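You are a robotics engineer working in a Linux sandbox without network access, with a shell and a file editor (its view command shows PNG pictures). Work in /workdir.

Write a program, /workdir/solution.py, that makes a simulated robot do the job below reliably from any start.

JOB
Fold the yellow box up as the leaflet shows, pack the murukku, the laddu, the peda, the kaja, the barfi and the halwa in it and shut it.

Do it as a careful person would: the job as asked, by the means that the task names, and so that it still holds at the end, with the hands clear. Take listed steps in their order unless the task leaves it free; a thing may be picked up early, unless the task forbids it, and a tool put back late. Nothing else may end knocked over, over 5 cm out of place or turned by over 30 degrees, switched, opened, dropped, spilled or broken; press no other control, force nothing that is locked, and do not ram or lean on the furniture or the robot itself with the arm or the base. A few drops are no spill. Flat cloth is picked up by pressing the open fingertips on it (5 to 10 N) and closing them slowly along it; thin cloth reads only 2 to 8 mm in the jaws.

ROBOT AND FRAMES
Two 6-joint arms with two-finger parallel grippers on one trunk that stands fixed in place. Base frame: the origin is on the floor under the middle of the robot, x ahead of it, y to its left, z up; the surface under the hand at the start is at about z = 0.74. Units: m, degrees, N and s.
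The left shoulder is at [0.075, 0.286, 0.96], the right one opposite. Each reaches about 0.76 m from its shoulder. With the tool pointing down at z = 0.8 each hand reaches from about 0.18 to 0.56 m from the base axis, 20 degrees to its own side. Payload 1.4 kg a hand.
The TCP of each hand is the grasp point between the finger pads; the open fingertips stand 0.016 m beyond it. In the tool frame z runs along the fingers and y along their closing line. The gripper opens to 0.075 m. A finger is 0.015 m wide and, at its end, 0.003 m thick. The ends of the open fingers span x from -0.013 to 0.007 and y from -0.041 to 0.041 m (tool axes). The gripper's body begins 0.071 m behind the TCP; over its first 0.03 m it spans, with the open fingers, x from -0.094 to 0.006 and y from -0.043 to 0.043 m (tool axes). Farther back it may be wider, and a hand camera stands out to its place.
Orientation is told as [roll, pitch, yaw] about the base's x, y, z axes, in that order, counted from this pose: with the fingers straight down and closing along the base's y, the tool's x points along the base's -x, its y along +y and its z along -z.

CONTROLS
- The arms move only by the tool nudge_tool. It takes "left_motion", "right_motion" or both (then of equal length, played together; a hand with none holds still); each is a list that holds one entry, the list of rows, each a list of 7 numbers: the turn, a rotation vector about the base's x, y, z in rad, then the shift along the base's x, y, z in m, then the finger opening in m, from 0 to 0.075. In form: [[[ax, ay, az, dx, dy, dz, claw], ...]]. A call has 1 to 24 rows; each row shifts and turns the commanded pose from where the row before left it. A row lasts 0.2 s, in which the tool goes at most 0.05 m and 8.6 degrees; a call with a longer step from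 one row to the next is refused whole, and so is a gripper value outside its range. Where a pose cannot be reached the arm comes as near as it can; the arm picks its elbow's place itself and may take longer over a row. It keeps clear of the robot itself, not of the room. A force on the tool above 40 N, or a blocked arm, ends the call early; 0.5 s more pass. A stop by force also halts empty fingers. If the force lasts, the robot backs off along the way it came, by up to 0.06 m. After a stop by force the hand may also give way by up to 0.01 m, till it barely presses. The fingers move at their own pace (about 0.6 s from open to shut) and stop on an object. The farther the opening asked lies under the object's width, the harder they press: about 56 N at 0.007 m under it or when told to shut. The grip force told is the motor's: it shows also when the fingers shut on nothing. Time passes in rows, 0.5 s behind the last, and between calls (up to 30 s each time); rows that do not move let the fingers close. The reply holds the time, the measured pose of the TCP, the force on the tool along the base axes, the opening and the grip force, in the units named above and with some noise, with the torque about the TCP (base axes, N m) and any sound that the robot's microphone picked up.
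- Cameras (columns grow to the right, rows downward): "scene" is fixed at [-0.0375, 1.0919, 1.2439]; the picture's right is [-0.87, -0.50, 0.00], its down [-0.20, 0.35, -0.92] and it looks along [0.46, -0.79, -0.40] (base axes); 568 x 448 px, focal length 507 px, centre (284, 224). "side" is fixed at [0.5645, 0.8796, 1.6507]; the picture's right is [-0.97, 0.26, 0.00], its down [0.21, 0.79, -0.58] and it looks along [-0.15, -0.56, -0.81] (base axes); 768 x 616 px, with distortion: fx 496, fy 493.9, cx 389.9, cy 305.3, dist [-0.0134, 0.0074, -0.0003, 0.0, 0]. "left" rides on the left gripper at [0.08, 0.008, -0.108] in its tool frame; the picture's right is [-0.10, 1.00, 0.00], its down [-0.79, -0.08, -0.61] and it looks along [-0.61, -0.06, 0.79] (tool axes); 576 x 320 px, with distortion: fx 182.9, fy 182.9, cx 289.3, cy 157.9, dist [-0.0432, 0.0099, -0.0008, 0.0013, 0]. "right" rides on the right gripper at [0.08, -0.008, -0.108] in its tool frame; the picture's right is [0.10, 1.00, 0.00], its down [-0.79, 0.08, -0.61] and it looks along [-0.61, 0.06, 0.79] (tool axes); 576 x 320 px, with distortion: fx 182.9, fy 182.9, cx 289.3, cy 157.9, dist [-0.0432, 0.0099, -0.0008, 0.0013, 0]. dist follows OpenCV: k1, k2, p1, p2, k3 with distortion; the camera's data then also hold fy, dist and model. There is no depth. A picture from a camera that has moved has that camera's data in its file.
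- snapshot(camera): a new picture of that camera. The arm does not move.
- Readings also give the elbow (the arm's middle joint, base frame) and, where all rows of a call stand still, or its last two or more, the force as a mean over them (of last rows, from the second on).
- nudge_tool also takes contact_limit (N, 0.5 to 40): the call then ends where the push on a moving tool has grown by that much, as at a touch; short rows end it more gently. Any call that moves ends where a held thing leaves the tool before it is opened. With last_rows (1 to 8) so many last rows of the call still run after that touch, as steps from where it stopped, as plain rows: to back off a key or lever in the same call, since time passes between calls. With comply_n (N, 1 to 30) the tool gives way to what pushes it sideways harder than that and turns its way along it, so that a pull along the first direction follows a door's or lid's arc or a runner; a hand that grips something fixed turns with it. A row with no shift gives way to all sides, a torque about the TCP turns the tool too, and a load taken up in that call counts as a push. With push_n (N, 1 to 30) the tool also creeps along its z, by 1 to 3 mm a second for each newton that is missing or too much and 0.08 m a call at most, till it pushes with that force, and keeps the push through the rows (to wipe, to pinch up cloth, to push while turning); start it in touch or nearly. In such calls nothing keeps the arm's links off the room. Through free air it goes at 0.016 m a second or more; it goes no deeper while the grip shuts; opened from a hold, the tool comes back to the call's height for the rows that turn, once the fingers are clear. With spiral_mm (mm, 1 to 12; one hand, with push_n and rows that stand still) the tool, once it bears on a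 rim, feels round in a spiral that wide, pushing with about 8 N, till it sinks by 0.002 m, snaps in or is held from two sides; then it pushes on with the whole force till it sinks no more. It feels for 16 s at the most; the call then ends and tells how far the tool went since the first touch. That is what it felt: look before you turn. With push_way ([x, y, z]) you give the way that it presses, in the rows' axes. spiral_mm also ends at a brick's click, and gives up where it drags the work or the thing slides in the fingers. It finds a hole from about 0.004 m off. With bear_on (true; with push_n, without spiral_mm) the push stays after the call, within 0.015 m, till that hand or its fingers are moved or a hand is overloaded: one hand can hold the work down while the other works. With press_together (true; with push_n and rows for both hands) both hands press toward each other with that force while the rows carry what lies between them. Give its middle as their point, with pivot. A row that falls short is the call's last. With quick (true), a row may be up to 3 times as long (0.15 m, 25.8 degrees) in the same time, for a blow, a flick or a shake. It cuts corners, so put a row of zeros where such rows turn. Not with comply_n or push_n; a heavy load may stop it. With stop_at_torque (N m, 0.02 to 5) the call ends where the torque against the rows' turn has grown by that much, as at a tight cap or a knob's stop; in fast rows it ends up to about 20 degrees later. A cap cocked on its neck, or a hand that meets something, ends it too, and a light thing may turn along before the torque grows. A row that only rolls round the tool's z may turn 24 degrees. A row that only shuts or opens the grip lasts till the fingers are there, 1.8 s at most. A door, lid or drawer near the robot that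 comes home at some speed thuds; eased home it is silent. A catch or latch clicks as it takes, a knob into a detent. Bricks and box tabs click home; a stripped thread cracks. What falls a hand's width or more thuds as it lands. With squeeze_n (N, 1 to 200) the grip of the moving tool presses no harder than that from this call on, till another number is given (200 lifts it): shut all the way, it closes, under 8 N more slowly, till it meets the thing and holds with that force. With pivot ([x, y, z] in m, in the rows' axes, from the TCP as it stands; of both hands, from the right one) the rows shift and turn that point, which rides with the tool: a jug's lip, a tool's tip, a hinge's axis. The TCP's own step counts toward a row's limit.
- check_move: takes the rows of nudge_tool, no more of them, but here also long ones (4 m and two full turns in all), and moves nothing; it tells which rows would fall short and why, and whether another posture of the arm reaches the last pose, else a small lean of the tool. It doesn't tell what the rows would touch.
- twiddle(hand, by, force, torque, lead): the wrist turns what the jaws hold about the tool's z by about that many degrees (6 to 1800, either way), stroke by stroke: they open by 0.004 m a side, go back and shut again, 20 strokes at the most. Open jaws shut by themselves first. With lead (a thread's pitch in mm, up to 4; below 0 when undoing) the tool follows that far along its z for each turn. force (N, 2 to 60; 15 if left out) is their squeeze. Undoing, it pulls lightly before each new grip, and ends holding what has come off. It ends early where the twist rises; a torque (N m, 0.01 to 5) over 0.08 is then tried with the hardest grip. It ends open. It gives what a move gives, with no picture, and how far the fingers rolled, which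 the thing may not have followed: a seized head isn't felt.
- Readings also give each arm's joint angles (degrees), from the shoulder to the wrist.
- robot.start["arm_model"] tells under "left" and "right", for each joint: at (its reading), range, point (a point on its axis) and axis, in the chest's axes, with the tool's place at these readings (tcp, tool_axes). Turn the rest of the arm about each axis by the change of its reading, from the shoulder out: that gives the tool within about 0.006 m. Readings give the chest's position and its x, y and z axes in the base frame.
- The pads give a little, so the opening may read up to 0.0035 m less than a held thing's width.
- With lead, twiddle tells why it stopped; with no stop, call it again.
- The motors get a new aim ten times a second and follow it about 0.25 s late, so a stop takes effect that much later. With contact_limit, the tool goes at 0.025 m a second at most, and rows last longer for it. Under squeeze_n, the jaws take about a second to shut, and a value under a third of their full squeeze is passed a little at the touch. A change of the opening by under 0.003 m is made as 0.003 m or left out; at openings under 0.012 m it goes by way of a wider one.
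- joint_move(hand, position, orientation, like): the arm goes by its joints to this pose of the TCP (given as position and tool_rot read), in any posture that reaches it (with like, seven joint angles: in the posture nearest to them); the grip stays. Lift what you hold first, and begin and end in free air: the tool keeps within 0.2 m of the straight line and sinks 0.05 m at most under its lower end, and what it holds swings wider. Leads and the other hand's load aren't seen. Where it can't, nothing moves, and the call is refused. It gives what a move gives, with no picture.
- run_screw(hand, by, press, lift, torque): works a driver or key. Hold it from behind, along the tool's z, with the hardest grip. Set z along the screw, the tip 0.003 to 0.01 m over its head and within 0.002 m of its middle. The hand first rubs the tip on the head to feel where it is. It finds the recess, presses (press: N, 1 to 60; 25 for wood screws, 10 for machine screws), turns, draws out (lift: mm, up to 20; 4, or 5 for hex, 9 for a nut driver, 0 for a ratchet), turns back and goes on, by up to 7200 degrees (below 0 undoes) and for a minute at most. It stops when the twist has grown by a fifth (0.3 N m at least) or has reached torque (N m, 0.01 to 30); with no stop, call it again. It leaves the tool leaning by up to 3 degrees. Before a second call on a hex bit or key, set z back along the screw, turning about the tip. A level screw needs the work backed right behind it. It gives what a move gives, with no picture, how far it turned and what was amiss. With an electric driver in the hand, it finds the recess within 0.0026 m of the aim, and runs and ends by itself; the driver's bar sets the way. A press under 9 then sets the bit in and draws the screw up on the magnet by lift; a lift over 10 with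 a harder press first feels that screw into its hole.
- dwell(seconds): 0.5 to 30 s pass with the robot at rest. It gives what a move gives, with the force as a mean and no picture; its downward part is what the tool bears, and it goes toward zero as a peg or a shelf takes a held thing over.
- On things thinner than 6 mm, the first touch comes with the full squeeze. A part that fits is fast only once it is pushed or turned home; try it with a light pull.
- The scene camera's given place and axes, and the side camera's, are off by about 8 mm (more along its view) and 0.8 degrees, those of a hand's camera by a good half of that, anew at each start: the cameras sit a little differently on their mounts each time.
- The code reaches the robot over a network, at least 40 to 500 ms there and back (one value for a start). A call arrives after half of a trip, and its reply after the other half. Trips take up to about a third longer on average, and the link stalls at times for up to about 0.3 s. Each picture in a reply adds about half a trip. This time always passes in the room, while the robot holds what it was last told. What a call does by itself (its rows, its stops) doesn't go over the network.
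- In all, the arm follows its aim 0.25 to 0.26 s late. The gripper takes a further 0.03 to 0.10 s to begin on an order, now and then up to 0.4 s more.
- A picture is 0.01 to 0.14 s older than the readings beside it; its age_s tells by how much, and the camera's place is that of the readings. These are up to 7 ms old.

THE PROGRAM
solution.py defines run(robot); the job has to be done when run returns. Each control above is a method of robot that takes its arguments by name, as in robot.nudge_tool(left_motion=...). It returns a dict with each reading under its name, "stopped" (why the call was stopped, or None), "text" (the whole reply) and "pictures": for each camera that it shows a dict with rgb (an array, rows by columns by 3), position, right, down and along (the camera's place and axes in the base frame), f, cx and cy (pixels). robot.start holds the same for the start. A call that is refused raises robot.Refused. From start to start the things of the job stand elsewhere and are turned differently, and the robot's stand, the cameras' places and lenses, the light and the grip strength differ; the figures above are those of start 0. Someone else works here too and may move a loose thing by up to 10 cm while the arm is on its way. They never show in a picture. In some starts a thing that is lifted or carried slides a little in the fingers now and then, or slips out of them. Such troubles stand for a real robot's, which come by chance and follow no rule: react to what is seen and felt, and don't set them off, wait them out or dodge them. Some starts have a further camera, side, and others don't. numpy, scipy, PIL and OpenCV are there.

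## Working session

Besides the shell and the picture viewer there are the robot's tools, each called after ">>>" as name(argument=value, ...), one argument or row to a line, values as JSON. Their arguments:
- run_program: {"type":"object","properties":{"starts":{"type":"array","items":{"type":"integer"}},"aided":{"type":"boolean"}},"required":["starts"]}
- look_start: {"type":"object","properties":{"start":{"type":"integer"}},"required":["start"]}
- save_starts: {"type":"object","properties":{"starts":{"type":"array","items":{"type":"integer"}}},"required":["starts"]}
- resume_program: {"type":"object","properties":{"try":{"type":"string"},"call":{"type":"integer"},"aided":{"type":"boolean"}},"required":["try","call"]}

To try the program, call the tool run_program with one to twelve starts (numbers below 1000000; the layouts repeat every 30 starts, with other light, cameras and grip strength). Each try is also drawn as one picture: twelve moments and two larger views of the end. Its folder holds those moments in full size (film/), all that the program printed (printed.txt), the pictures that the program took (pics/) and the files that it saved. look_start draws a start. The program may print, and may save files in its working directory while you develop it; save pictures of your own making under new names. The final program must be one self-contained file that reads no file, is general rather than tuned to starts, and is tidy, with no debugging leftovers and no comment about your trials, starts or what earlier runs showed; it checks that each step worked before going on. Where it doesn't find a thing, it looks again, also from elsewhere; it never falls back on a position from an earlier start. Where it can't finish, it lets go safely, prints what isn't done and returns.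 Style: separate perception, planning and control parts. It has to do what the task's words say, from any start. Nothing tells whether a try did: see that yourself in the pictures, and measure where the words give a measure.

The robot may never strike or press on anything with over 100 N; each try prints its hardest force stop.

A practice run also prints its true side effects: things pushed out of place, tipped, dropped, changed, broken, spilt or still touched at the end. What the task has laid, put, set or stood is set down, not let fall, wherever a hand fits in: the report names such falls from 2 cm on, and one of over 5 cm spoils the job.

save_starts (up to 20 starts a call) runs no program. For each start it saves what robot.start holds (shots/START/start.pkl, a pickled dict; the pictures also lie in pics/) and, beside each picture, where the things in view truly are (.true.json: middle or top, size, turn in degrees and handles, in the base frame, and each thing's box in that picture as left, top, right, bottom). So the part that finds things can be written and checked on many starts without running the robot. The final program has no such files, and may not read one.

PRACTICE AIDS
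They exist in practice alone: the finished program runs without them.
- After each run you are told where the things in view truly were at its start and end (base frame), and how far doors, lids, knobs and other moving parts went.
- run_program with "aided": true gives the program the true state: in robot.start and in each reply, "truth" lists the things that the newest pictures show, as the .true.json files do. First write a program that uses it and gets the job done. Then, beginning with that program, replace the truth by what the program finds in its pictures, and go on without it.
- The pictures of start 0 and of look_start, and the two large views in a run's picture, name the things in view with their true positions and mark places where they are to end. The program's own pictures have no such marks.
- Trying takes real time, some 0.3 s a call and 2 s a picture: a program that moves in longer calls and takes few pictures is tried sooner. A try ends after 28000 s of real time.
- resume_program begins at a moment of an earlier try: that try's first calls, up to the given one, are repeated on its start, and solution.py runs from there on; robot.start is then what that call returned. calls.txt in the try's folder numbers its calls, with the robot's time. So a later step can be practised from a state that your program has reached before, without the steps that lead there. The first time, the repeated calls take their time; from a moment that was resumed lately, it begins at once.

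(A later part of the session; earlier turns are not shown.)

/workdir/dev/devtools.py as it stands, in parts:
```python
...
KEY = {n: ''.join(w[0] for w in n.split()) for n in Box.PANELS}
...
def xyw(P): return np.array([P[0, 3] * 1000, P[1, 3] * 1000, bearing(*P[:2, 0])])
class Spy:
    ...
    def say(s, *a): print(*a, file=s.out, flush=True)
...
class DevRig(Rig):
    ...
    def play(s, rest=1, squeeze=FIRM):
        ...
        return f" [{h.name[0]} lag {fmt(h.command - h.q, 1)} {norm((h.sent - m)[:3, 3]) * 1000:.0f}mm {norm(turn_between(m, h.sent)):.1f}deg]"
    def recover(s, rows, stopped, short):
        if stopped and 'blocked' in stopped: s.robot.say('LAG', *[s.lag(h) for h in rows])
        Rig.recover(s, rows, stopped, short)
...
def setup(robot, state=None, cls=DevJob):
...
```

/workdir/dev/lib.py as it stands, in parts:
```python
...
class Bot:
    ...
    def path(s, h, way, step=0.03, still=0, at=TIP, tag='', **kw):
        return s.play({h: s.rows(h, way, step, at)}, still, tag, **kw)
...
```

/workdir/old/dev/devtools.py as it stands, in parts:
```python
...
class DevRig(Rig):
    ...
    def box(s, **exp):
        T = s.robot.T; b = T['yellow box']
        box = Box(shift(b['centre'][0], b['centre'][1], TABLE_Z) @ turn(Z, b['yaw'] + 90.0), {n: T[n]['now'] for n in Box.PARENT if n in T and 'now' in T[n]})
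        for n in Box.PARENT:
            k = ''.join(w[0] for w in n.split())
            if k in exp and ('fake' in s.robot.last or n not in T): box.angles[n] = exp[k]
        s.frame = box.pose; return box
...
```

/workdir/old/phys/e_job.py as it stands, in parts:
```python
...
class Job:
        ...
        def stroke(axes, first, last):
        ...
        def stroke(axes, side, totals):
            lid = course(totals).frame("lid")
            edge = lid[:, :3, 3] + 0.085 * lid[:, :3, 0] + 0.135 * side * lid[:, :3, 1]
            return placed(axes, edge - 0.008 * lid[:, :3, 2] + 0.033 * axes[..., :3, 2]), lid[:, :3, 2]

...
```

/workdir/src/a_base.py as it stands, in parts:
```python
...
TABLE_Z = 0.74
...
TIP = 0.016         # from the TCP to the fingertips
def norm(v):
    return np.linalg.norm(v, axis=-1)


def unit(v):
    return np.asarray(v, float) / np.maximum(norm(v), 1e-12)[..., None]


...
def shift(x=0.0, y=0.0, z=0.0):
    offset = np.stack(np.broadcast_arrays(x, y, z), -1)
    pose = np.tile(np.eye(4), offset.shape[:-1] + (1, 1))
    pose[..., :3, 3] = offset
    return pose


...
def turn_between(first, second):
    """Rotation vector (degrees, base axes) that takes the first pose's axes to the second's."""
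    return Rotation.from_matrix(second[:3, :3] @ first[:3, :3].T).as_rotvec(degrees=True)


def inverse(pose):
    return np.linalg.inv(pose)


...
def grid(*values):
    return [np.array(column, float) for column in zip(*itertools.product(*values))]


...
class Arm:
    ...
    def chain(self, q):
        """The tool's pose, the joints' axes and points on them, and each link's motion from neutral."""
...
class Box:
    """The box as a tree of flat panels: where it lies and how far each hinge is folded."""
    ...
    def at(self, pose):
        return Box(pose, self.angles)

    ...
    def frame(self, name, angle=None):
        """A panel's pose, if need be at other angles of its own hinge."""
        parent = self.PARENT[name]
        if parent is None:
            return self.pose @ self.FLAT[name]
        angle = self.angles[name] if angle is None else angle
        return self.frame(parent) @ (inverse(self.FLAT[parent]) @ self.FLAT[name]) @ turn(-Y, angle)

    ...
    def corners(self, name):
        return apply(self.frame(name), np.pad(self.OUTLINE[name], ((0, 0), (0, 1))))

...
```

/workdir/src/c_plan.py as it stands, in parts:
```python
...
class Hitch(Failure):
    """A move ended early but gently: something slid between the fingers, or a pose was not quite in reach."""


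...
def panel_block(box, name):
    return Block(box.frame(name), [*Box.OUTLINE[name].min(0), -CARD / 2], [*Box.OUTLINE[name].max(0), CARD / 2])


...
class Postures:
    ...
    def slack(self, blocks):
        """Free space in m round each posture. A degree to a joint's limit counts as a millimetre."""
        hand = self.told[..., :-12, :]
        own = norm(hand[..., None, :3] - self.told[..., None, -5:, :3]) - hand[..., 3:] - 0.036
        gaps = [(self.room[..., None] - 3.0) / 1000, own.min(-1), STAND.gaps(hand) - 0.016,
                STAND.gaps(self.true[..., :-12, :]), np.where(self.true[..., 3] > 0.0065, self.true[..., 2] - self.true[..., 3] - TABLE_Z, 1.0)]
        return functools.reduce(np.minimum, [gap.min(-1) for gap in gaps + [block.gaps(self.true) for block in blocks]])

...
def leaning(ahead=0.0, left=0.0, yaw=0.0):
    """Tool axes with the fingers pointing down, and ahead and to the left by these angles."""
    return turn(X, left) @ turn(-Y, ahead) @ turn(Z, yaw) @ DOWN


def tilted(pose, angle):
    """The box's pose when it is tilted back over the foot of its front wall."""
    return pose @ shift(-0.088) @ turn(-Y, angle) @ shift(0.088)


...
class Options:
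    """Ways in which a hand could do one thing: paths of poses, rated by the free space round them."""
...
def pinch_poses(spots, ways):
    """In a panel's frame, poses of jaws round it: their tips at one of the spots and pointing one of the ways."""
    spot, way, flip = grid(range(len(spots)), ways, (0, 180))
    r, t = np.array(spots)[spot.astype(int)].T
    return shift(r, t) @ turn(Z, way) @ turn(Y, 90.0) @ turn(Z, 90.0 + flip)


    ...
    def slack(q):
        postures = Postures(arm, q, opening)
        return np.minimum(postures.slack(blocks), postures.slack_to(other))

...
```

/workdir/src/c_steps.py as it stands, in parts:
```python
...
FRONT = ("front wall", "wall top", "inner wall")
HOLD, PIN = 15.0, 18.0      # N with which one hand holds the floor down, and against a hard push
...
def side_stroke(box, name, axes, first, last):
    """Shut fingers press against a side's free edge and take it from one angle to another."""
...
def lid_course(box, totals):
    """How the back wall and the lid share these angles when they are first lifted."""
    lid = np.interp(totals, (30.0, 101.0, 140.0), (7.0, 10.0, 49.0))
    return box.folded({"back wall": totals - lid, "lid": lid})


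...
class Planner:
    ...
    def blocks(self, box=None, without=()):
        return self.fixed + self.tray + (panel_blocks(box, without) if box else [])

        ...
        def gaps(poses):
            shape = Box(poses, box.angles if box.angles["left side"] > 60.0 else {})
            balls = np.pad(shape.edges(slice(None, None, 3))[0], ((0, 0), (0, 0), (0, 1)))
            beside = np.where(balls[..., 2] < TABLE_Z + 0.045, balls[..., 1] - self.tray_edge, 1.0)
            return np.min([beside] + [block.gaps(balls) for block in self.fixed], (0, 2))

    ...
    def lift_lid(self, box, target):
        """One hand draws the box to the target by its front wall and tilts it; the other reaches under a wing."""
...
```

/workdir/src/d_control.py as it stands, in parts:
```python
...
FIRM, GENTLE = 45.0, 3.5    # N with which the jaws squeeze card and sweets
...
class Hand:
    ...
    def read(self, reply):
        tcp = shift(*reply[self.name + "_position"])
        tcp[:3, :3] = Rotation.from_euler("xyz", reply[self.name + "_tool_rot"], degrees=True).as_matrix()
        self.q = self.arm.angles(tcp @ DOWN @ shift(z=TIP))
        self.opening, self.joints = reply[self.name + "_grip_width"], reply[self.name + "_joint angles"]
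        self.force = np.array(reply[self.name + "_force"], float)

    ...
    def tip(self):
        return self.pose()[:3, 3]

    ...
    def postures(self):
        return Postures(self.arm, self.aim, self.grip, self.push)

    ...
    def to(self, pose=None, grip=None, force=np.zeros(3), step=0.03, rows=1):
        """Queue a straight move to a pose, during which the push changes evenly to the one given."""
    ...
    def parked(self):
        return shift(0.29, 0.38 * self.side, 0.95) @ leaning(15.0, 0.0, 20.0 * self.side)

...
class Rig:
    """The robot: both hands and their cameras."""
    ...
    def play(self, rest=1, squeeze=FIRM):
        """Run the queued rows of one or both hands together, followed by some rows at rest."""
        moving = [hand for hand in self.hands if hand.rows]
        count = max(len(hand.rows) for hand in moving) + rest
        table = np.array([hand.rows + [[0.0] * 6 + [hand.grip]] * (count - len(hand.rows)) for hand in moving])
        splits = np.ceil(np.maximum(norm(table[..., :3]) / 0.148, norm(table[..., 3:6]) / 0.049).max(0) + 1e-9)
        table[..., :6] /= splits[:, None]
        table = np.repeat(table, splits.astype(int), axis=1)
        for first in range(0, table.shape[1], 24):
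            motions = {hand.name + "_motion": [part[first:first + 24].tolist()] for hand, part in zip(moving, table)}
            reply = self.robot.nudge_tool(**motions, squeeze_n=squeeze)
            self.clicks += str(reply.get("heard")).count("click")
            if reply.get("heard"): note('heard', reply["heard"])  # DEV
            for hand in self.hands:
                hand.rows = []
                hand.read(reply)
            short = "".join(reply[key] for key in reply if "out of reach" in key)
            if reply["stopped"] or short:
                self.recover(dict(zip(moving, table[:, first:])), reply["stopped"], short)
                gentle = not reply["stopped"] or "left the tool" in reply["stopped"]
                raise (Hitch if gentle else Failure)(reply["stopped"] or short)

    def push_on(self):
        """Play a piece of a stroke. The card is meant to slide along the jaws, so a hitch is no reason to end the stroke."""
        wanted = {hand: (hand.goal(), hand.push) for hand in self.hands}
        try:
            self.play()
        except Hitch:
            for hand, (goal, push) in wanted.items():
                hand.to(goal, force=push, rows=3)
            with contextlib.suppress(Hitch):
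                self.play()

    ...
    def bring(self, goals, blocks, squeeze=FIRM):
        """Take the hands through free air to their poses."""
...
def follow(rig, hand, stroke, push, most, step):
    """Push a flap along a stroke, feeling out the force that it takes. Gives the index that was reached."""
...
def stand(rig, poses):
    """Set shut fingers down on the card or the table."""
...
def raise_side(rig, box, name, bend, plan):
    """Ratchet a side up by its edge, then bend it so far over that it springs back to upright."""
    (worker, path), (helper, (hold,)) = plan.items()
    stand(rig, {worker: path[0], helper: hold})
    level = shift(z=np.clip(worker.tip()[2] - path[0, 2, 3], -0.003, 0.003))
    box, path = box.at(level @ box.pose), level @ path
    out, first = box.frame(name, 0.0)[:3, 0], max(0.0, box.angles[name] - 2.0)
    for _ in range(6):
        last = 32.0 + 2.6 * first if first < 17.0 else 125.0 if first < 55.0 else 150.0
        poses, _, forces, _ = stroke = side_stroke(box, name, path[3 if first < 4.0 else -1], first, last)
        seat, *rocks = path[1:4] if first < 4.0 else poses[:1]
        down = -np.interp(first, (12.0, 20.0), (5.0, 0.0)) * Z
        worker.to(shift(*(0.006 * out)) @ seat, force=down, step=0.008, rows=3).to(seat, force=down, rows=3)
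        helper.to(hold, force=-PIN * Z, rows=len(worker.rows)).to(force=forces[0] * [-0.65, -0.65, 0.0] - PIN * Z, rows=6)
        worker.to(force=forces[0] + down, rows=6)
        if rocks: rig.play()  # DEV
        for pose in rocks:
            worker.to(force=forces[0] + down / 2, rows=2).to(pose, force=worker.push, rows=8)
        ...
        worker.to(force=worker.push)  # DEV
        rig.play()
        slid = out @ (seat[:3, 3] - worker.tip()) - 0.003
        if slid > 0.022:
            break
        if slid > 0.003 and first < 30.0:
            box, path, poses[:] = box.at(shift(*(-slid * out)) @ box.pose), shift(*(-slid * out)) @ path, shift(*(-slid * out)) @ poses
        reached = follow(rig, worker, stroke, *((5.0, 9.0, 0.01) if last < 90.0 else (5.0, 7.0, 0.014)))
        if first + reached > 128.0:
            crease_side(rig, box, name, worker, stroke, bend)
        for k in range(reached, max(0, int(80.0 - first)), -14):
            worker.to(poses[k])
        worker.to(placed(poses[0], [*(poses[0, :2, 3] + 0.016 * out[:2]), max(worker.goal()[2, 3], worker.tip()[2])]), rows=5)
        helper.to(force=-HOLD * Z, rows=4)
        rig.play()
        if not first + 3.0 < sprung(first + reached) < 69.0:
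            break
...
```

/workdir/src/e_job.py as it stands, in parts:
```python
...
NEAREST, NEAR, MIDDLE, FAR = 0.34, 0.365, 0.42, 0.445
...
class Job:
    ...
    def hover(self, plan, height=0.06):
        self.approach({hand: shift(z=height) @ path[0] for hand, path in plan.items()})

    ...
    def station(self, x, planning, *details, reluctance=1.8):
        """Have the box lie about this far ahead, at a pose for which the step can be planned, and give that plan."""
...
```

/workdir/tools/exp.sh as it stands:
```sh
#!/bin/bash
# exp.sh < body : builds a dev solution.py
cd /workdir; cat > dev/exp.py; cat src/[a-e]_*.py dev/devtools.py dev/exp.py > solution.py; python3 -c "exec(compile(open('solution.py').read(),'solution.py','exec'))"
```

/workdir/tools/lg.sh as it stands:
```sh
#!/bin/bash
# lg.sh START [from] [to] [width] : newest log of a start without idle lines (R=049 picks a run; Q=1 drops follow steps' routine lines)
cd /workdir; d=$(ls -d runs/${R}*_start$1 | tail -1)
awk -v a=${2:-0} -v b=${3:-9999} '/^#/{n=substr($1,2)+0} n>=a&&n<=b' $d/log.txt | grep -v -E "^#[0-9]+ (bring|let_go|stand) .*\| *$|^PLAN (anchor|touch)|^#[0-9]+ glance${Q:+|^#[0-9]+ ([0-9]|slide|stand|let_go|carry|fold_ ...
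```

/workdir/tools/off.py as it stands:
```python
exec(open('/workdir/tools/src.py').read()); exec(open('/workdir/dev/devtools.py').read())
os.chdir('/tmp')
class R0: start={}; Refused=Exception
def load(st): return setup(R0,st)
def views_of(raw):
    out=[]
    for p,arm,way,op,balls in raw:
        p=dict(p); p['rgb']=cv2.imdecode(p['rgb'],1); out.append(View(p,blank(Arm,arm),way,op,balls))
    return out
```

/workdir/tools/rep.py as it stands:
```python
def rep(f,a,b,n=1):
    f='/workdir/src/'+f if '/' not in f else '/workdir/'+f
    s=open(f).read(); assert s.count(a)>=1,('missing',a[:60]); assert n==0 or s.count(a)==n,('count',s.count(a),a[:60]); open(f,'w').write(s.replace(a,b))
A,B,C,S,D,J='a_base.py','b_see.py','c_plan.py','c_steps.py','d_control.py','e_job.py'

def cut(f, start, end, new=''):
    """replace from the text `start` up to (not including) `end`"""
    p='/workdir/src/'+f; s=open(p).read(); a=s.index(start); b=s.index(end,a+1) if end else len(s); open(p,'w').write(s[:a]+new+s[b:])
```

```bash
cd /workdir; R=073 tools/lg.sh 24 0 300 300 | grep -E " P[0-9]|LAG" | sed -E 's/ l -15,25.*deg\] r / r /; s/LAG  \[l[^]]*\]/LAG/' | cut -c1-140
```

```text
#54 P9.0 r -15,-152,0 e 0,0,1 F -1,-11,0 [r lag 2.4,-0.8,-2.2,-8.4,-6.2,2.8 69mm 13.1deg]
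#55 P11.0 r -15,-152,0 e 0,0,1 F -1,-13,-1 [r lag 2.9,-1.1,-2.6,-10.3,-7.7,3.4 84mm 16.0deg]
#56 P12.0 r -15,-152,0 e 0,0,1 F 1,-13,0 [r lag 3.1,-1.3,-2.5,-11.4,-8.5,3.6 91mm 17.5deg]
#57 P12.5 r -15,-152,0 e 0,-1,1 F -2,-15,0 [r lag 3.3,-1.3,-2.7,-11.8,-8.9,3.7 95mm 18.3deg] | rs=1
#58 P13.0 r -15,-152,0 e 0,-1,2 F 1,-14,0 [r lag 3.4,-1.5,-2.4,-12.6,-9.2,3.8 98mm 19.0deg]
#59 P13.5 r -15,-152,0 e 0,-1,2 F 1,-13,0 [r lag 3.5,-1.5,-2.5,-13.0,-9.7,3.8 102mm 19.8deg]
#60 P14.0 r -15,-152,0 e -1,-1,3 F -2,-17,-1 [r lag 3.7,-1.5,-2.6,-13.7,-10.0,3.9 106mm 20.6deg] | rs=2
#61 P14.5 r -15,-152,0 e 0,-1,3 F 2,-14,0 [r lag 3.8,-1.7,-2.4,-14.2,-10.4,3.9 109mm 21.2deg]
#62 P15.0 r -15,-152,0 e 0,-1,3 F 3,-13,0 [r lag 3.9,-1.7,-2.6,-14.6,-10.9,4.1 113mm 22.0deg]
#63 P15.5 r -15,-152,0 e 0,-1,3 F 0,-16,0 [r lag 4.0,-1.7,-2.7,-15.1,-11.2,4.2 116mm 22.7deg]
#64 P16.0 r -15,-152,0 e 0,-1,3 F 0,-18,0 [r lag 4.1,-1.8,-2.7,-15.6,-11.6,4.3 120mm 23.5deg]
#65 P16.5 r -15,-152,0 e 0,-1,4 F 4,-13,-1 [r lag 4.2,-1.9,-2.7,-16.1,-12.0,4.4 123mm 24.1deg] | 366,238,4
#67 STOP P17.0 stopped in row 4 (left hand): the force on the tool passed its limit at 40 N (the readings are from after the stop); the comm
LAG  [r lag 0.3,-2.8,-0.1,-1.5,-0.4,-1.0 32mm 4.6deg]
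#101 P9.0 l -40,25,5 e -1,0,0 F -1,7,19 [l lag 1.3,3.8,1.5,-5.7,0.8,-1.3 27mm 2.8deg] r -15,-152,0 e -2,0,4 F 0,-10,3 [r lag 2.1,-0.8,-2.2,-
LAG  [r lag 2.7,-1.1,-2.5,-12.5,-7.5,3.2 95mm 18.7deg]
#103 STOP P11.0 stopped in row 5 (right hand): the arm was blocked (hand on something outside); the commanded pose is now the measured one
#118 P9.0 r -15,-152,0 e -6,-4,4 F 0,-10,0 [r lag 2.2,-1.2,-1.6,-11.4,-6.0,2.3 79mm 16.2deg]
#119 P11.0 r -15,-152,0 e -5,-5,4 F 0,-12,0 [r lag 2.7,-1.5,-2.0,-13.5,-7.3,2.7 96mm 19.4deg]
#120 P12.0 r -15,-152,0 e -5,-5,5 F 2,-10,1 [r lag 2.9,-1.6,-2.2,-14.6,-8.0,2.7 104mm 21.0deg]
#121 P12.5 r -15,-152,0 e -6,-5,5 F 1,-11,1 [r lag 3.0,-1.7,-2.3,-15.2,-8.4,2.7 108mm 21.9deg]
#122 P13.0 r -15,-152,0 e -6,-5,5 F 1,-12,0 [r lag 3.1,-1.8,-2.4,-15.8,-8.7,2.8 112mm 22.8deg]
#123 P13.5 r -15,-152,0 e -6,-5,5 F 1,-13,2 [r lag 3.2,-1.8,-2.6,-16.2,-9.0,2.9 117mm 23.5deg]
#124 P14.0 r -15,-152,0 e -6,-5,5 F 2,-13,1 [r lag 3.3,-2.0,-2.6,-16.8,-9.3,2.9 121mm 24.4deg]
#125 P14.5 r -15,-152,0 e -6,-5,5 F 1,-13,2 [r lag 3.4,-2.0,-2.8,-17.3,-9.7,3.0 125mm 25.1deg]
#126 P15.0 r -15,-152,0 e -6,-6,5 F 0,-16,0 [r lag 3.5,-2.1,-2.9,-17.8,-10.0,3.1 129mm 26.0deg]
#127 P15.5 r -15,-152,0 e -7,-6,5 F 1,-17,0 [r lag 3.6,-2.2,-3.0,-18.4,-10.3,3.0 133mm 26.8deg]
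#128 P16.0 r -15,-152,0 e -6,-6,5 F 0,-16,1 [r lag 3.8,-2.3,-2.9,-19.1,-10.6,3.1 138mm 27.7deg]
#129 P16.5 r -15,-152,0 e -6,-6,5 F 1,-15,0 [r lag 3.9,-2.3,-3.1,-19.5,-10.9,3.3 142mm 28.4deg]
#130 P17.0 r -15,-152,0 e -7,-6,5 F 1,-16,0 [r lag 3.9,-2.4,-3.2,-20.1,-11.3,3.3 146mm 29.3deg] | 374,242,1
#131 P17.5 r -15,-152,0 e -21,135,39 F 0,0,-1 [r lag -0.3,-1.9,-0.2,-1.5,-0.8,0.9 27mm 3.8deg] | 371,230,1 rfe=1
LAG  [r lag -0.3,-2.0,-0.5,-1.4,-0.9,0.7 29mm 4.0deg]
#133 STOP P18.0 stopped in row 5 (right hand): the arm was blocked; the commanded pose is now the measured one | 370,228,1
```

```bash
cd /workdir
tools/exp.sh <<'E'
def run(robot):
    global LEAD
    LEAD = 0.2
    job, rig = setup(robot, '070_start24/state48.pkl'); job.trust = True
    name = 'right side'; spy = rig.robot; rng = np.random.default_rng(1)
    plan = job.station(NEAR, job.planner.raise_side, name)
    (worker, path), (helper, (hold,)) = plan.items()
    orig = Rig.play
    def tcp(): return worker.arm.chain(worker.q)[0] @ shift(z=-TIP)
    def probe(label):
        a, rows, end = tcp(), np.array(worker.rows), worker.sent
        got = []
        rec = rig.recover
        rig.recover = lambda *x: (got.append(tcp()), Rig.recover(rig, *x))
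        try: Rig.play(rig); b = tcp(); res = ''
        except Failure as e: b = got[0]; res = 'BLOCK ' + str(e)[11:60]
        d = rows[:, 3:6].sum(0); m = (b - a)[:3, 3]
        spy.say(f"{label} n{len(rows)+1} cmd {norm(d)*1000:.1f} rot {np.degrees(norm(rows[:, :3].sum(0))):.1f} moved {norm(m)*1000:.2f} along {m@unit(d)*1000:.2f} turned {norm(turn_between(a, b)):.2f} lag {norm((end-b)[:3,3])*1000:.0f} {norm(turn_between(b, end)):.0f}", res)
        return res
    for pose in (shift(z=0.07) @ path[0], shift(0.33, -0.25, 0.9) @ leaning(10.0)):
        rig.bring({helper: helper.parked(), worker: pose}, job.planner.blocks(job.box))
        sign = 1
        for size, n in itertools.product((1, 2, 3, 5, 8, 12), (2, 4, 9)):
            sign = -sign
            worker.sent = shift(z=sign * size / 1000) @ worker.sent
            worker.rows = [[0, 0, 0, 0, 0, sign * size / 1000 / n, 0.0]] * n
            if probe('air'): rig.bring({worker: pose}, [])
    job.hover(plan); stand(rig, {worker: path[0], helper: hold}); out = job.box.frame(name, 0.0)[:3, 0]
    worker.to(path[2], force=-5 * Z, rows=3); helper.to(hold, force=6 * out - PIN * Z, rows=4); rig.play()
    for P, n in [(6, 4), (8, 4), (10, 4), (11, 2), (11.5, 4), (11, 4), (10, 4), (9, 4), (11, 9), (10, 9), (11, 2), (9, 2), (11, 4), (12, 4), (9, 4), (12, 4), (12.3, 9), (12, 9), (8, 4), (12, 2)]:
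        worker.to(path[2], force=-P * out - 4 * Z, rows=n); probe(f'P{P}')
E
```

```text
(no output)
```

>>> resume_program(
  try="070_start24",
  call=48,
  aided=true,
)

```text
start 24: the program ran to its end; ended at 217 s after 65 calls; force stops 0; side effects: snack box is still touched; picture: runs/074_start24/film.png
truly, at the start (base frame, m): yellow box middle [0.305, 0.247, 0.741], turned -80.0 degrees; murukku middle [0.362, 0.005, 0.753], turned -104.0 degrees; yellow box inside top [0.306, 0.248, 0.743], turned -80.0 degrees; laddu middle [0.363, -0.085, 0.761], turned -97.0 degrees; peda middle [0.448, 0.006, 0.753], turned -90.0 degrees; kaja middle [0.449, -0.084, 0.753], turned -83.0 degrees; barfi middle [0.534, 0.007, 0.753], turned -76.0 degrees; halwa middle [0.535, -0.083, 0.754], turned -69.0 degrees; yellow box right side middle [0.326, 0.127, 0.741], turned to 0.0 degrees (shut 90.0, open 0.0); yellow box right front ear middle [0.215, 0.108, 0.741], turned to -0.0 degrees (shut 90.0, open 0.0); yellow box right back ear middle [0.436, 0.147, 0.741], turned to 0.0 degrees (shut 90.0, open 0.0); dishcloth middle [0.356, -0.347, 0.759], its own corners [[0.315, -0.324, 0.741], [0.311, -0.403, 0.747], [0.453, -0.394, 0.742], [0.5, -0.271, 0.741]], 27% lying open; yellow box front wall middle [0.194, 0.228, 0.741], turned to -0.0 degrees (shut 90.0, open 0.0); yellow box wall top middle [0.166, 0.223, 0.741], turned to -0.0 degrees (shut 90.0, open 0.0); yellow box back wall middle [0.415, 0.267, 0.741], turned to -0.0 degrees (shut 90.0, open 0.0); yellow box inner wall middle [0.138, 0.218, 0.741], turned to -0.0 degrees (shut 90.0, open 0.0)
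truly, at the end (base frame, m): yellow box middle [0.366, 0.253, 0.741], turned -88.0 degrees; murukku middle [0.362, 0.005, 0.753], turned -104.0 degrees; yellow box inside top [0.368, 0.253, 0.743], turned -88.0 degrees; laddu middle [0.363, -0.085, 0.761], turned -97.0 degrees; peda middle [0.448, 0.006, 0.753], turned -90.0 degrees; kaja middle [0.449, -0.084, 0.753], turned -83.0 degrees; barfi middle [0.534, 0.007, 0.753], turned -76.0 degrees; halwa middle [0.535, -0.083, 0.754], turned -69.0 degrees; yellow box right side middle [0.371, 0.13, 0.741], turned to -0.0 degrees (shut 90.0, open 0.0); yellow box front wall middle [0.254, 0.248, 0.742], turned to 0.0 degrees (shut 90.0, open 0.0); yellow box right front ear middle [0.259, 0.126, 0.742], turned to 0.1 degrees (shut 90.0, open 0.0); yellow box left side middle [0.361, 0.375, 0.742], turned to 0.1 degrees (shut 90.0, open 0.0); yellow box wall top middle [0.225, 0.247, 0.742], turned to -0.0 degrees (shut 90.0, open 0.0); yellow box back wall middle [0.478, 0.257, 0.742], turned to 0.0 degrees (shut 90.0, open 0.0); yellow box left front ear middle [0.249, 0.37, 0.742], turned to 0.0 degrees (shut 90.0, open 0.0); yellow box right back ear middle [0.483, 0.135, 0.742], turned to 0.5 degrees (shut 90.0, open 0.0)
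truly, parts that move: yellow box right side turns from 90 (shut) to 0 (open) degrees: 0 at the start, 0 to 0 on the way, -0 at the end; yellow box right front ear turns from 90 (shut) to 0 (open) degrees: -0 at the start, -0 to 0.1 on the way, 0.1 at the end; yellow box right back ear turns from 90 (shut) to 0 (open) degrees: 0 at the start, 0 to 0.5 on the way, 0.5 at the end; yellow box front wall turns from 90 (shut) to 0 (open) degrees: -0 at the start, -0 to -0 on the way, 0 at the end; yellow box wall top turns from 90 (shut) to 0 (open) degrees: -0 at the start, -0 to -0 on the way, -0 at the end; yellow box back wall turns from 90 (shut) to 0 (open) degrees: -0 at the start, -0 to -0 on the way, 0 at the end; yellow box inner wall turns from 90 (shut) to 0 (open) degrees: -0 at the start, -0 to -0 on the way, -0 at the end; yellow box left side turns from 90 (shut) to 0 (open) degrees: -0 at the start, -0 to 0.1 on the way, 0.1 at the end
```

```bash
cd /workdir; grep -E "^air|^P[0-9]" runs/074_start24/log.txt | cut -c1-110
```

```text
air n3 cmd 1.0 rot 0.0 moved 1.88 along 1.40 turned 0.42 lag 15 3 
air n5 cmd 1.0 rot 0.0 moved 0.14 along -0.10 turned 0.14 lag 14 3 
air n10 cmd 1.0 rot 0.0 moved 0.36 along 0.30 turned 0.00 lag 15 3 
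air n3 cmd 2.0 rot 0.0 moved 1.64 along 0.20 turned 0.28 lag 12 2 
air n5 cmd 2.0 rot 0.0 moved 0.54 along 0.40 turned 0.00 lag 14 2 
air n10 cmd 2.0 rot 0.0 moved 0.88 along -0.70 turned 0.14 lag 11 2 
air n3 cmd 3.0 rot 0.0 moved 0.67 along 0.20 turned 0.17 lag 14 2 
air n5 cmd 3.0 rot 0.0 moved 0.28 along -0.00 turned 0.14 lag 11 2 
air n10 cmd 3.0 rot 0.0 moved 0.36 along 0.30 turned 0.00 lag 14 2 
air n3 cmd 5.0 rot 0.0 moved 0.52 along 0.30 turned 0.10 lag 9 2 
air n5 cmd 5.0 rot 0.0 moved 0.73 along 0.60 turned 0.10 lag 13 2 
air n10 cmd 5.0 rot 0.0 moved 1.57 along 0.10 turned 0.36 lag 8 2 
air n3 cmd 8.0 rot 0.0 moved 0.95 along 0.40 turned 0.10 lag 16 2 
air n5 cmd 8.0 rot 0.0 moved 1.78 along 0.20 turned 0.28 lag 8 2 
air n10 cmd 8.0 rot 0.0 moved 3.13 along 3.10 turned 0.22 lag 12 2 
air n3 cmd 12.0 rot 0.0 moved 4.47 along 4.00 turned 0.28 lag 5 1 
air n5 cmd 12.0 rot 0.0 moved 3.60 along 0.60 turned 0.64 lag 16 2 
air n10 cmd 12.0 rot 0.0 moved 3.04 along 1.70 turned 0.42 lag 6 1 
air n3 cmd 1.0 rot 0.0 moved 0.73 along -0.10 turned 0.22 lag 4 1 
air n5 cmd 1.0 rot 0.0 moved 0.81 along -0.10 turned 0.10 lag 4 1 
air n10 cmd 1.0 rot 0.0 moved 0.30 along 0.20 turned 0.00 lag 3 1 
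air n3 cmd 2.0 rot 0.0 moved 0.00 along 0.00 turned 0.00 lag 4 1 
air n5 cmd 2.0 rot 0.0 moved 0.28 along 0.20 turned 0.10 lag 3 1 
air n10 cmd 2.0 rot 0.0 moved 0.24 along 0.10 turned 0.10 lag 4 1 
air n3 cmd 3.0 rot 0.0 moved 0.22 along 0.20 turned 0.00 lag 4 1 
air n5 cmd 3.0 rot 0.0 moved 0.22 along 0.20 turned 0.00 lag 4 1 
air n10 cmd 3.0 rot 0.0 moved 0.66 along 0.30 turned 0.10 lag 3 1 
air n3 cmd 5.0 rot 0.0 moved 0.37 along 0.30 turned 0.00 lag 5 1 
air n5 cmd 5.0 rot 0.0 moved 0.32 along 0.30 turned 0.00 lag 3 1 
air n10 cmd 5.0 rot 0.0 moved 0.32 along 0.30 turned 0.00 lag 5 1 
air n3 cmd 8.0 rot 0.0 moved 1.40 along 1.30 turned 0.10 lag 4 1 
air n5 cmd 8.0 rot 0.0 moved 0.75 along 0.20 turned 0.22 lag 5 1 
air n10 cmd 8.0 rot 0.0 moved 0.67 along 0.50 turned 0.22 lag 4 1 
air n3 cmd 12.0 rot 0.0 moved 3.75 along 0.80 turned 0.92 lag 9 2 
air n5 cmd 12.0 rot 0.0 moved 3.95 along -0.00 turned 1.02 lag 5 1 
air n10 cmd 12.0 rot 0.0 moved 4.04 along -0.00 turned 0.92 lag 9 2 
P6 n5 cmd 66.9 rot 12.6 moved 10.09 along 9.73 turned 2.29 lag 50 9 
P8 n5 cmd 17.6 rot 3.4 moved 1.66 along 1.65 turned 0.22 lag 66 12 
P10 n5 cmd 17.7 rot 3.4 moved 1.19 along 1.00 turned 0.23 lag 82 16 
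P11 n3 cmd 8.9 rot 1.7 moved 0.57 along 0.53 turned 0.10 lag 90 17 
P11.5 n5 cmd 4.5 rot 0.8 moved 0.87 along 0.86 turned 0.10 lag 94 18 
P11 n5 cmd 24.7 rot 5.2 moved 2.73 along 1.49 turned 0.57 lag 71 13 
P10 n5 cmd 24.4 rot 4.4 moved 1.05 along 0.97 turned 0.21 lag 48 9 
P9 n5 cmd 17.8 rot 2.7 moved 1.14 along 1.03 turned 0.39 lag 33 7 
P11 n10 cmd 56.4 rot 10.6 moved 1.50 along -0.83 turned 0.36 lag 88 18 BLOCK row 10 (right hand): the arm was 
P10 n10 cmd 71.4 rot 14.2 moved 70.67 along 70.17 turned 14.01 lag 9 1 
P11 n3 cmd 13.4 rot 2.2 moved 8.74 along 8.09 turned 1.78 lag 5 1 
P9 n3 cmd 52.3 rot 10.1 moved 25.77 along 25.68 turned 5.54 lag 25 4 
P11 n5 cmd 56.5 rot 10.6 moved 22.63 along 22.15 turned 5.48 lag 10 1 
P12 n5 cmd 13.6 rot 2.2 moved 10.36 along 10.01 turned 1.53 lag 13 2 
P9 n5 cmd 75.0 rot 13.4 moved 34.39 along 33.16 turned 7.40 lag 30 4 
P12 n5 cmd 75.0 rot 13.4 moved 33.51 along 32.18 turned 7.15 lag 14 2 
P12.3 n10 cmd 4.1 rot 0.7 moved 3.88 along 3.53 turned 0.78 lag 15 2 
P12 n10 cmd 15.4 rot 3.3 moved 1.21 along 1.19 turned 0.32 lag 6 1 
P8 n5 cmd 70.2 rot 12.1 moved 46.42 along 45.66 turned 9.22 lag 25 4 
P12 n3 cmd 86.2 rot 15.2 moved 46.19 along 44.98 turned 9.09 lag 18 2 
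```

```bash
cd /workdir; python3 - <<'E'
import glob,re
for d in sorted(glob.glob('/workdir/runs/067_start*')+glob.glob('/workdir/runs/070_start*')):
    out=[]; st={}; last=''
    for l in open(d+'/log.txt'):
        if 'DONE raise the left' in l: break
        if 'LOOK' in l: continue
        st.update(re.findall(r'\b(rs|ls)=(-?\d+)',l))
        m=re.search(r'PLAN raise the (\w+) side (\S+)',l)
        if m: key=m.group(1)[0]+'s'; plan=m.group(2)
        m=re.match(r'#\d+ (STOP )?(\d+)/3\d t(\S+)',l)
        if m:
            if not re.match(r'#\d+ \d+/3\d ',last):
                f=re.search(r'e (\S+) F (\S+)',last); out.append(f"| {key} {plan} e{f and f.group(1)} F{f and f.group(2)}:")
            out.append(f"{m.group(3)}>{st.get(key,0)}"+('STOP' if m.group(1) else ''))
        last=l
    print(d[-11:].strip('/'),' '.join(out)[:260])
E
```

```text
067_start10 | rs r4:-0.45 e-4,1,1 F1,-7,2: 5.0>11 4.8>16 5.6>20 6.5>10STOP | ls l0:0.62 e1,-2,0 F-1,10,2: 5.0>12 5.1>20 5.4>29
067_start12 | rs r0:0.71 e-2,3,0 F1,-10,0: 5.0>15 4.6>24 4.8>28 | ls l0:0.88 e-3,-3,0 F2,10,1: 5.0>14 4.8>24 4.9>31
067_start14 | rs r0:0.88 e-1,1,0 F1,-11,2: 5.0>14 4.6>23 4.9>27 | ls l0:0.88 e0,-2,0 F2,11,2: 5.0>13 4.9>21 5.2>28
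067_start15 | rs r0:0.57 e-2,3,0 F2,-10,0: 5.0>14 3.8>0 | rs r0:0.88 e-4,2,-1 F1,-9,1: 5.0>16 4.5>26 4.6>29 | ls l0:0.82 e-6,-18,1 F1,7,0: 5.0>12 4.6>0 | ls l0:0.68 e-4,-2,-1 F1,11,2: 5.0>12 5.0>22 5.1>29
067_start16 | rs r0:0.45 e-5,0,-1 F1,-10,1: 5.0>12 5.1>17 5.8>26 6.1>33 | ls l0:0.88 e-1,-4,0 F1,12,3: 5.0>12 4.8>21 5.1>28
067_start17 | rs r0:0.84 e-3,2,0 F2,-8,2: 5.0>12 4.8>17 4.9>12 | ls l0:0.88 e-2,-4,-1 F1,11,1: 5.0>12 4.3>0 | ls l0:0.88 e-2,-15,0 F2,9,1: 5.0>1 | ls l0:0.86 e-3,-4,-1 F1,10,1: 5.0>16 4.6>26 4.6>31
067_start18 | rs r6:-0.18 e-6,-1,-1 F2,-7,1: 5.0>13 5.0>19 5.7>23 6.5>35 | ls l0:0.88 e2,1,0 F-2,11,2: 5.0>13 5.1>22 5.5>29 6.1>32
067_start19 | rs r1:0.52 e-2,2,0 F2,-9,0: 5.0>15 4.5>23 4.9>27 | ls l0:0.88 e-1,-1,0 F-2,12,4: 5.0>12 5.1>19 5.6>28
067_start4 | rs r3:0.63 e0,2,-1 F3,-9,3: 5.0>12 5.0>15 5.9>20 6.8>31 | ls l0:0.57 e0,-2,0 F1,11,4: 5.0>13 5.0>21 5.4>31
067_start6 | rs r1:0.45 e-3,-1,0 F0,-9,1: 5.0>13 4.9>18 5.7>26 6.2>39 | ls l0:0.88 e-1,-1,-1 F-2,11,1: 5.0>13 5.0>22 5.2>31
067_start8 | rs r0:0.88 e-2,0,-1 F1,-10,1: 5.0>14 4.8>24 4.9>28 | ls l0:0.88 e-2,-1,-2 F2,11,1: 5.0>13 5.1>22 5.5>32
067_start9 | rs r0:0.78 e-5,-1,-1 F1,-9,1: 5.0>18 4.4>29 | ls l0:0.88 e0,0,-1 F-1,11,5: 5.0>11 5.4>18 5.9>26 6.3>30 6.8>31
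070_start19 | rs r1:0.52 e-2,2,0 F3,-9,1: 5.0>14 4.6>21 5.0>26 5.5>29 | ls l0:0.88 e-2,-1,0 F-2,11,4: 5.0>13 5.0>22 5.1>29
070_start20 | rs r4:-0.21 e-2,1,0 F2,-8,1: 5.0>12 4.9>17 5.6>22 6.4>30 | ls l0:0.77 e1,1,0 F-2,10,3: 5.0>12 5.2>21 5.5>31
070_start21 | rs r0:0.60 e-3,2,-1 F2,-10,1: 5.0>16 4.6>25 4.8>32 | ls l0:0.79 e1,-22,2 F2,6,1: 5.0>0 | ls l0:0.71 e-1,-1,0 F0,10,4: 5.0>11 5.0>18 5.5>26 6.1>27
070_start22 | rs r0:0.82 e-5,2,0 F3,-9,0: 5.0>17 4.3>28 | ls l0:0.88 e-2,-4,-1 F2,9,0: 5.0>13 4.5>23
070_start23 | rs r0:0.11 e0,3,1 F2,-9,0: 5.0>0STOP | rs r0:0.15 e-1,3,1 F2,-10,3: 5.0>12 4.6>22 4.8>26 | ls l0:0.88 e-1,-2,-1 F1,11,2: 5.0>13 4.9>23 5.0>30
070_start24 | rs r4:0.17 e-1,0,2 F1,-8,2: 5.0>1STOP | rs r4:-0.03 e-2,-1,1 F2,-8,2: 5.0>0STOP
070_start25 | rs r0:0.30 e-3,2,0 F2,-8,0: 5.0>14 4.6>24 4.8>28 | ls l0:0.88 e2,-5,1 F2,10,1: 5.0>10 4.5>0 | ls l0:0.83 e-1,-5,0 F1,10,1: 5.0>11 4.9>20 5.0>28
070_start26 | rs r0:0.35 e-2,0,1 F1,-10,2: 5.0>14 4.8>23 4.9>28 | ls l0:0.88 e-1,-2,-1 F1,11,0: 5.0>15 4.9>26 4.8>32
070_start27 | rs r2:0.32 e-5,2,-1 F3,-8,1: 5.0>15 4.5>21 5.2>26 5.8>31 | ls l0:0.88 e-2,-1,0 F-1,11,1: 5.0>12 5.0>24 4.8>32
070_start28 | rs r1:0.02 e-5,1,-2 F2,-7,-1: 5.0>0 | rs r0:-0.12 e-3,0,-2 F2,-9,0: 5.0>16 4.6>26 4.8>32 | ls l0:0.88 e-1,-4,0 F-1,11,2: 5.0>1 | ls l0:0.88 e-2,-3,0 F-2,10,3: 5.0>10 5.4>16 6.1>24 6.5>31
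070_start29 | rs r1:0.78 e-2,0,0 F2,-9,0: 5.0>15 4.5>20 5.2>26 5.7>30 | ls l0:0.44 e1,-3,0 F-2,9,3: 5.0>12 5.1>21 5.4>29
070_start4 | rs r3:0.63 e-1,2,-1 F3,-9,2: 5.0>11 5.1>15 6.1>17 7.1>30 | ls l0:0.57 e0,-2,1 F0,11,0: 5.0>13 5.0>22 5.2>30
```

```bash
cd /workdir; for s in 067_start15 067_start17 070_start21 070_start28; do echo == $s; awk '/DONE raise the right/{f=1} /DONE raise the left/{f=0} f' runs/$s/log.txt | grep -E "raise_side|/3[0-9] t|PLAN raise|stand" | head -$([ $s = 067_start17 ] && echo 19 || echo 9) | tail -9 | cut -c1-130; done; echo; R=070 tools/lg.sh 28 45 62 | grep -v "bring\|glance"
```

```text
== 067_start15
PLAN raise the left side l0:0.88 r239:0.93 gap 26
#141 stand l 20,120,3 e -1,0,1 F 1,0,11 r 20,-50,4 e -1,-2,-1 F -1,-1,8 | 
PLAN raise the left side l0:0.88 r238:0.93 gap 37
#152 stand l -15,159,0 e -1,1,1 F 0,-1,10 r -15,-25,5 e 1,-1,0 F 2,0,6 | 
#153 raise_side l -15,152,1 e -4,0,1 F -1,14,1 r -15,-25,5 e 0,-1,-1 F 0,-9,15 | 
#154 raise_side l -15,152,3 e 1,-11,2 F 1,8,4 | 368,45,1
#155 raise_side l -15,152,3 e 1,-61,13 F 1,0,-1 | 366,52,0
#156 raise_side l -15,152,3 e 1,-61,13 F 0,0,-1 | 
PLAN raise the left side l0:0.82 r238:0.92 gap 37
== 067_start17
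#178 raise_side l -15,152,2 e 0,-16,1 F 2,8,3 | 
#179 raise_side l -15,152,2 e -2,-15,0 F 1,8,1 | 
#180 raise_side l -15,152,2 e -2,-15,0 F 2,9,1 | 
#181 12/38 t5.0 l -15,139,13 e 4,-50,12 F 1,1,-1 | ls=1
#182 raise_side l -15,156,26 e 3,-2,1 F 1,0,-2 r -15,-25,5 e -2,10,-2 F -1,3,12 | 
PLAN raise the left side l0:0.86 r238:0.93 gap 29
#192 stand l -15,159,0 e -3,-1,1 F 2,0,11 r -15,-25,5 e 1,2,-1 F 1,2,7 | 
#193 raise_side l -15,152,1 e -3,-1,0 F -2,14,3 r -15,-25,5 e -2,3,-1 F 0,-8,13 | 
#194 raise_side l -15,152,2 e -3,-3,0 F 1,11,3 | ls=5
== 070_start21
PLAN raise the left side l0:0.88 r238:0.93 gap 29
#103 stand l -15,159,0 e -1,0,1 F 2,-1,12 r -15,-25,5 e 3,-3,0 F -1,0,9 | 
#104 raise_side l -15,152,0 e 1,-22,1 F -1,8,0 r -15,-25,5 e -2,6,-1 F 0,-7,10 | 379,65,5
#105 raise_side l -15,152,2 e 13,-54,7 F 1,-2,-1 | 377,66,5 rs=91
#106 raise_side l -15,152,2 e 3,-62,13 F 1,-1,-1 | 377,67,5
#107 raise_side l -15,152,2 e 3,-62,13 F 1,0,-2 | 
PLAN raise the left side l0:0.82 r263:0.89 gap 47
#117 stand l 20,120,4 e 0,0,-1 F 1,-1,7 r 20,-50,3 e -1,0,0 F 1,2,10 | 
PLAN raise the left side l0:0.79 r239:0.92 gap 27
== 070_start28
PLAN raise the left side l0:0.88 r114:0.91 gap 40
#131 stand l -15,159,0 e -3,2,1 F 1,-1,10 r -40,-25,5 e 0,1,-1 F -1,0,7 | 
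#132 raise_side l -15,152,0 e -2,-2,0 F 1,13,7 r -40,-25,5 e -2,0,-2 F 0,-8,13 | 
#133 raise_side l -15,152,2 e -2,-4,0 F 1,10,3 | ls=3
#134 raise_side l -15,152,2 e -1,-4,0 F -1,10,2 | ls=0
#135 raise_side l -15,152,2 e -1,-4,0 F -1,11,2 | 
#136 12/32 t5.0 l -15,151,10 e -8,-66,8 F 1,1,-1 | 373,182,-5 ls=1
#137 raise_side l -15,168,18 e -2,0,-1 F 0,0,-1 r -40,-25,5 e -1,13,-1 F 1,4,11 | 373,183,-5
PLAN raise the left side l0:0.88 r115:0.89 gap 41

#49 stand l -40,25,5 e -3,1,-1 F 0,-2,5 r -15,-159,0 e -1,0,0 F 0,0,10 | 373,187,-5
#50 raise_side l -40,25,5 e -2,0,0 F 1,10,18 r -15,-152,0 e -1,0,0 F 1,-15,0 | 373,187,-4
#51 raise_side r -15,-152,2 e 6,93,33 F 1,2,-1 | 372,182,-4
#52 raise_side r -15,-152,2 e 3,94,39 F 2,3,0 | 372,181,-4
#53 raise_side r -15,-152,2 e 3,94,39 F 2,3,0
#58 LOOK 295/297 372,187,-3 e -1,0,0 rs=0(+0) rfe=0(+0) rbe=-0(-0)
PLAN raise the right side r1:0.02 l30:0.90 gap 36
```

```bash
cd /workdir; python3 - <<'E'
exec(open('/workdir/tools/rep.py').read())
cut(D,"""        poses, _, forces, _ = stroke = side_stroke(box, name, path[3 if""","""        if first + reached > 128.0:""",
"""        flat = first < 4.0
        poses, _, forces, _ = stroke = side_stroke(box, name, path[3 if flat else -1], first, last)
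        seat = path[1] if flat else poses[0]
        down = -np.interp(first, (12.0, 20.0), (5.0, 0.0)) * Z
        worker.to(shift(*(0.006 * out)) @ seat, force=down, step=0.008, rows=3).to(seat, force=down, rows=3)
        helper.to(hold, force=-PIN * Z, rows=len(worker.rows)).to(force=forces[0] * [-0.65, -0.65, 0.0] - PIN * Z, rows=6)
        worker.to(force=forces[0] + down, rows=6)
        if flat:
            worker.to(force=forces[0] + down / 2, rows=2).to(path[2], force=worker.push, rows=8)
        rig.play()
        slid = out @ (seat[:3, 3] - worker.tip()) - 0.003
        if slid > 0.022:
            break
        if slid > 0.003 and first < 30.0:
            box, path, poses[:] = box.at(shift(*(-slid * out)) @ box.pose), shift(*(-slid * out)) @ path, shift(*(-slid * out)) @ poses
        if flat:
            worker.to(force=worker.push, rows=2).to(path[3], force=worker.push, rows=8).to(force=worker.push, rows=3)
        reached = follow(rig, worker, stroke, *((5.0 + 1.5 * flat, 9.0, 0.011) if last < 90.0 else (5.0, 7.0, 0.014)))
""")
rep(D,"""                gentle = not reply["stopped"] or "left the tool" in reply["stopped"]
""","""                gentle = not reply["stopped"] or re.search("left the tool|blocked", reply["stopped"])
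""")
rep(C,"""something slid between the fingers, or a pose was not quite in reach.""","""something slid between the fingers, the arm stuck, or a pose was not quite in reach.""")
cut(D,"    def push_on(self):","    def recover(",'''    def push_on(self, rest=1, squeeze=FIRM):
        """Play a piece of a stroke. The card is meant to resist and to slide along the jaws, so a hitch doesn't end the stroke."""
        wanted = {hand: (hand.goal(), hand.push) for hand in self.hands}
        try:
            self.play(rest, squeeze)
        except Hitch:
            for hand, (goal, push) in wanted.items():
                hand.to(goal, force=push, rows=3)
            with contextlib.suppress(Hitch):
                self.play(rest, squeeze)

''')
E
python3 - <<'E'
exec(open('/workdir/tools/off.py').read())
job,rig=load('070_start26/state346.pkl'); box=job.box; P=job.planner
places=P.places(box,NEAR,0.0); print([xyw(p).round().tolist() for p in places[:6]])
target=places[0]
held = lid_course(box.at(np.array([box.pose, target, tilted(target, 17.0)])), np.array([7.0, 130.0, 7.0]))
ts=np.linspace(-0.072, 0.072, 9); ways=180.0 + np.arange(-50, 51, 10)
pinches = box.frame("front wall", 90.0) @ shift(z=0.0034) @ pinch_poses([(0.027, t) for t in ts], ways)
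spot,way,flip=grid(ts,ways,(0,180))
names=[n for n in Box.PANELS if n not in FRONT + ("left front ear", "right front ear") and held.corners(n)[..., 2].max() > TABLE_Z + 0.01]
for h in rig.hands:
    o=Options(h, held.pose @ inverse(box.pose) @ pinches[:, None], 0.5 * (1.0 + pinches[:, 2, 2]), P.blocks(held, FRONT + ("left front ear", "right front ear")), 0.04)
    print(h.name,len(o.scores))
    for k in list(range(min(6,len(o.scores))))+list(np.flatnonzero(o.numbers==2)):
        n=o.numbers[k]; print(' ',n,round(spot[n],3),way[n],flip[n],round(o.scores[k],2),'bare',(o.postures[k].slack([])*1000).round(), {KEY[m]:round(panel_block(held,m).gaps(o.postures[k].true).min()*1000) for m in names if panel_block(held,m).gaps(o.postures[k].true).min()<0.02})
note=print
for p in places[:8]:
    try: P.lift_lid(box,p)
    except Failure as e: print(e)
E
```

```text
[[365.0, 88.0, 0.0], [365.0, 64.0, 10.0], [365.0, 112.0, 0.0], [350.0, 88.0, 0.0], [380.0, 88.0, 0.0], [365.0, 88.0, 10.0]]
left 11
  124 0.018 200.0 0.0 0.87 bare [15. 23. 33.] {'rs': 12, 'rw': 12}
  144 0.036 190.0 0.0 0.78 bare [25. 32. 32.] {'tf': 11, 'rs': 16, 'rw': 9}
  166 0.054 190.0 0.0 0.7 bare [21. 30. 32.] {'rs': 8}
  164 0.054 180.0 0.0 0.61 bare [34. 42. 29.] {'tf': 6, 'rs': 15, 'rw': 15}
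  184 0.072 170.0 0.0 0.57 bare [43. 52. 26.] {'tf': 5, 'rs': 8}
  146 0.036 200.0 0.0 0.55 bare [12. 20. 33.] {'rs': 5}
  2 -0.072 140.0 0.0 -0.0 bare [33. 26.  7.] {'l': 20, 'tf': 18, 'ls': 0, 'lw': 1}
right 1
  35 -0.054 190.0 180.0 0.28 bare [ 1. 31. 17.] {'tf': 6}
lift the lid r15:0.48 l2:-0.00 gap 139
lift the lid r40:0.24 l22:0.19 gap 160
the hands have no room to lift the lid
lift the lid r15:0.47 l2:-0.01 gap 137
lift the lid r26:0.34 l2:0.00 gap 148
lift the lid r43:0.51 l2:0.04 gap 132
the hands have no room to lift the lid
lift the lid l55:0.39 r195:0.20 gap 135
```

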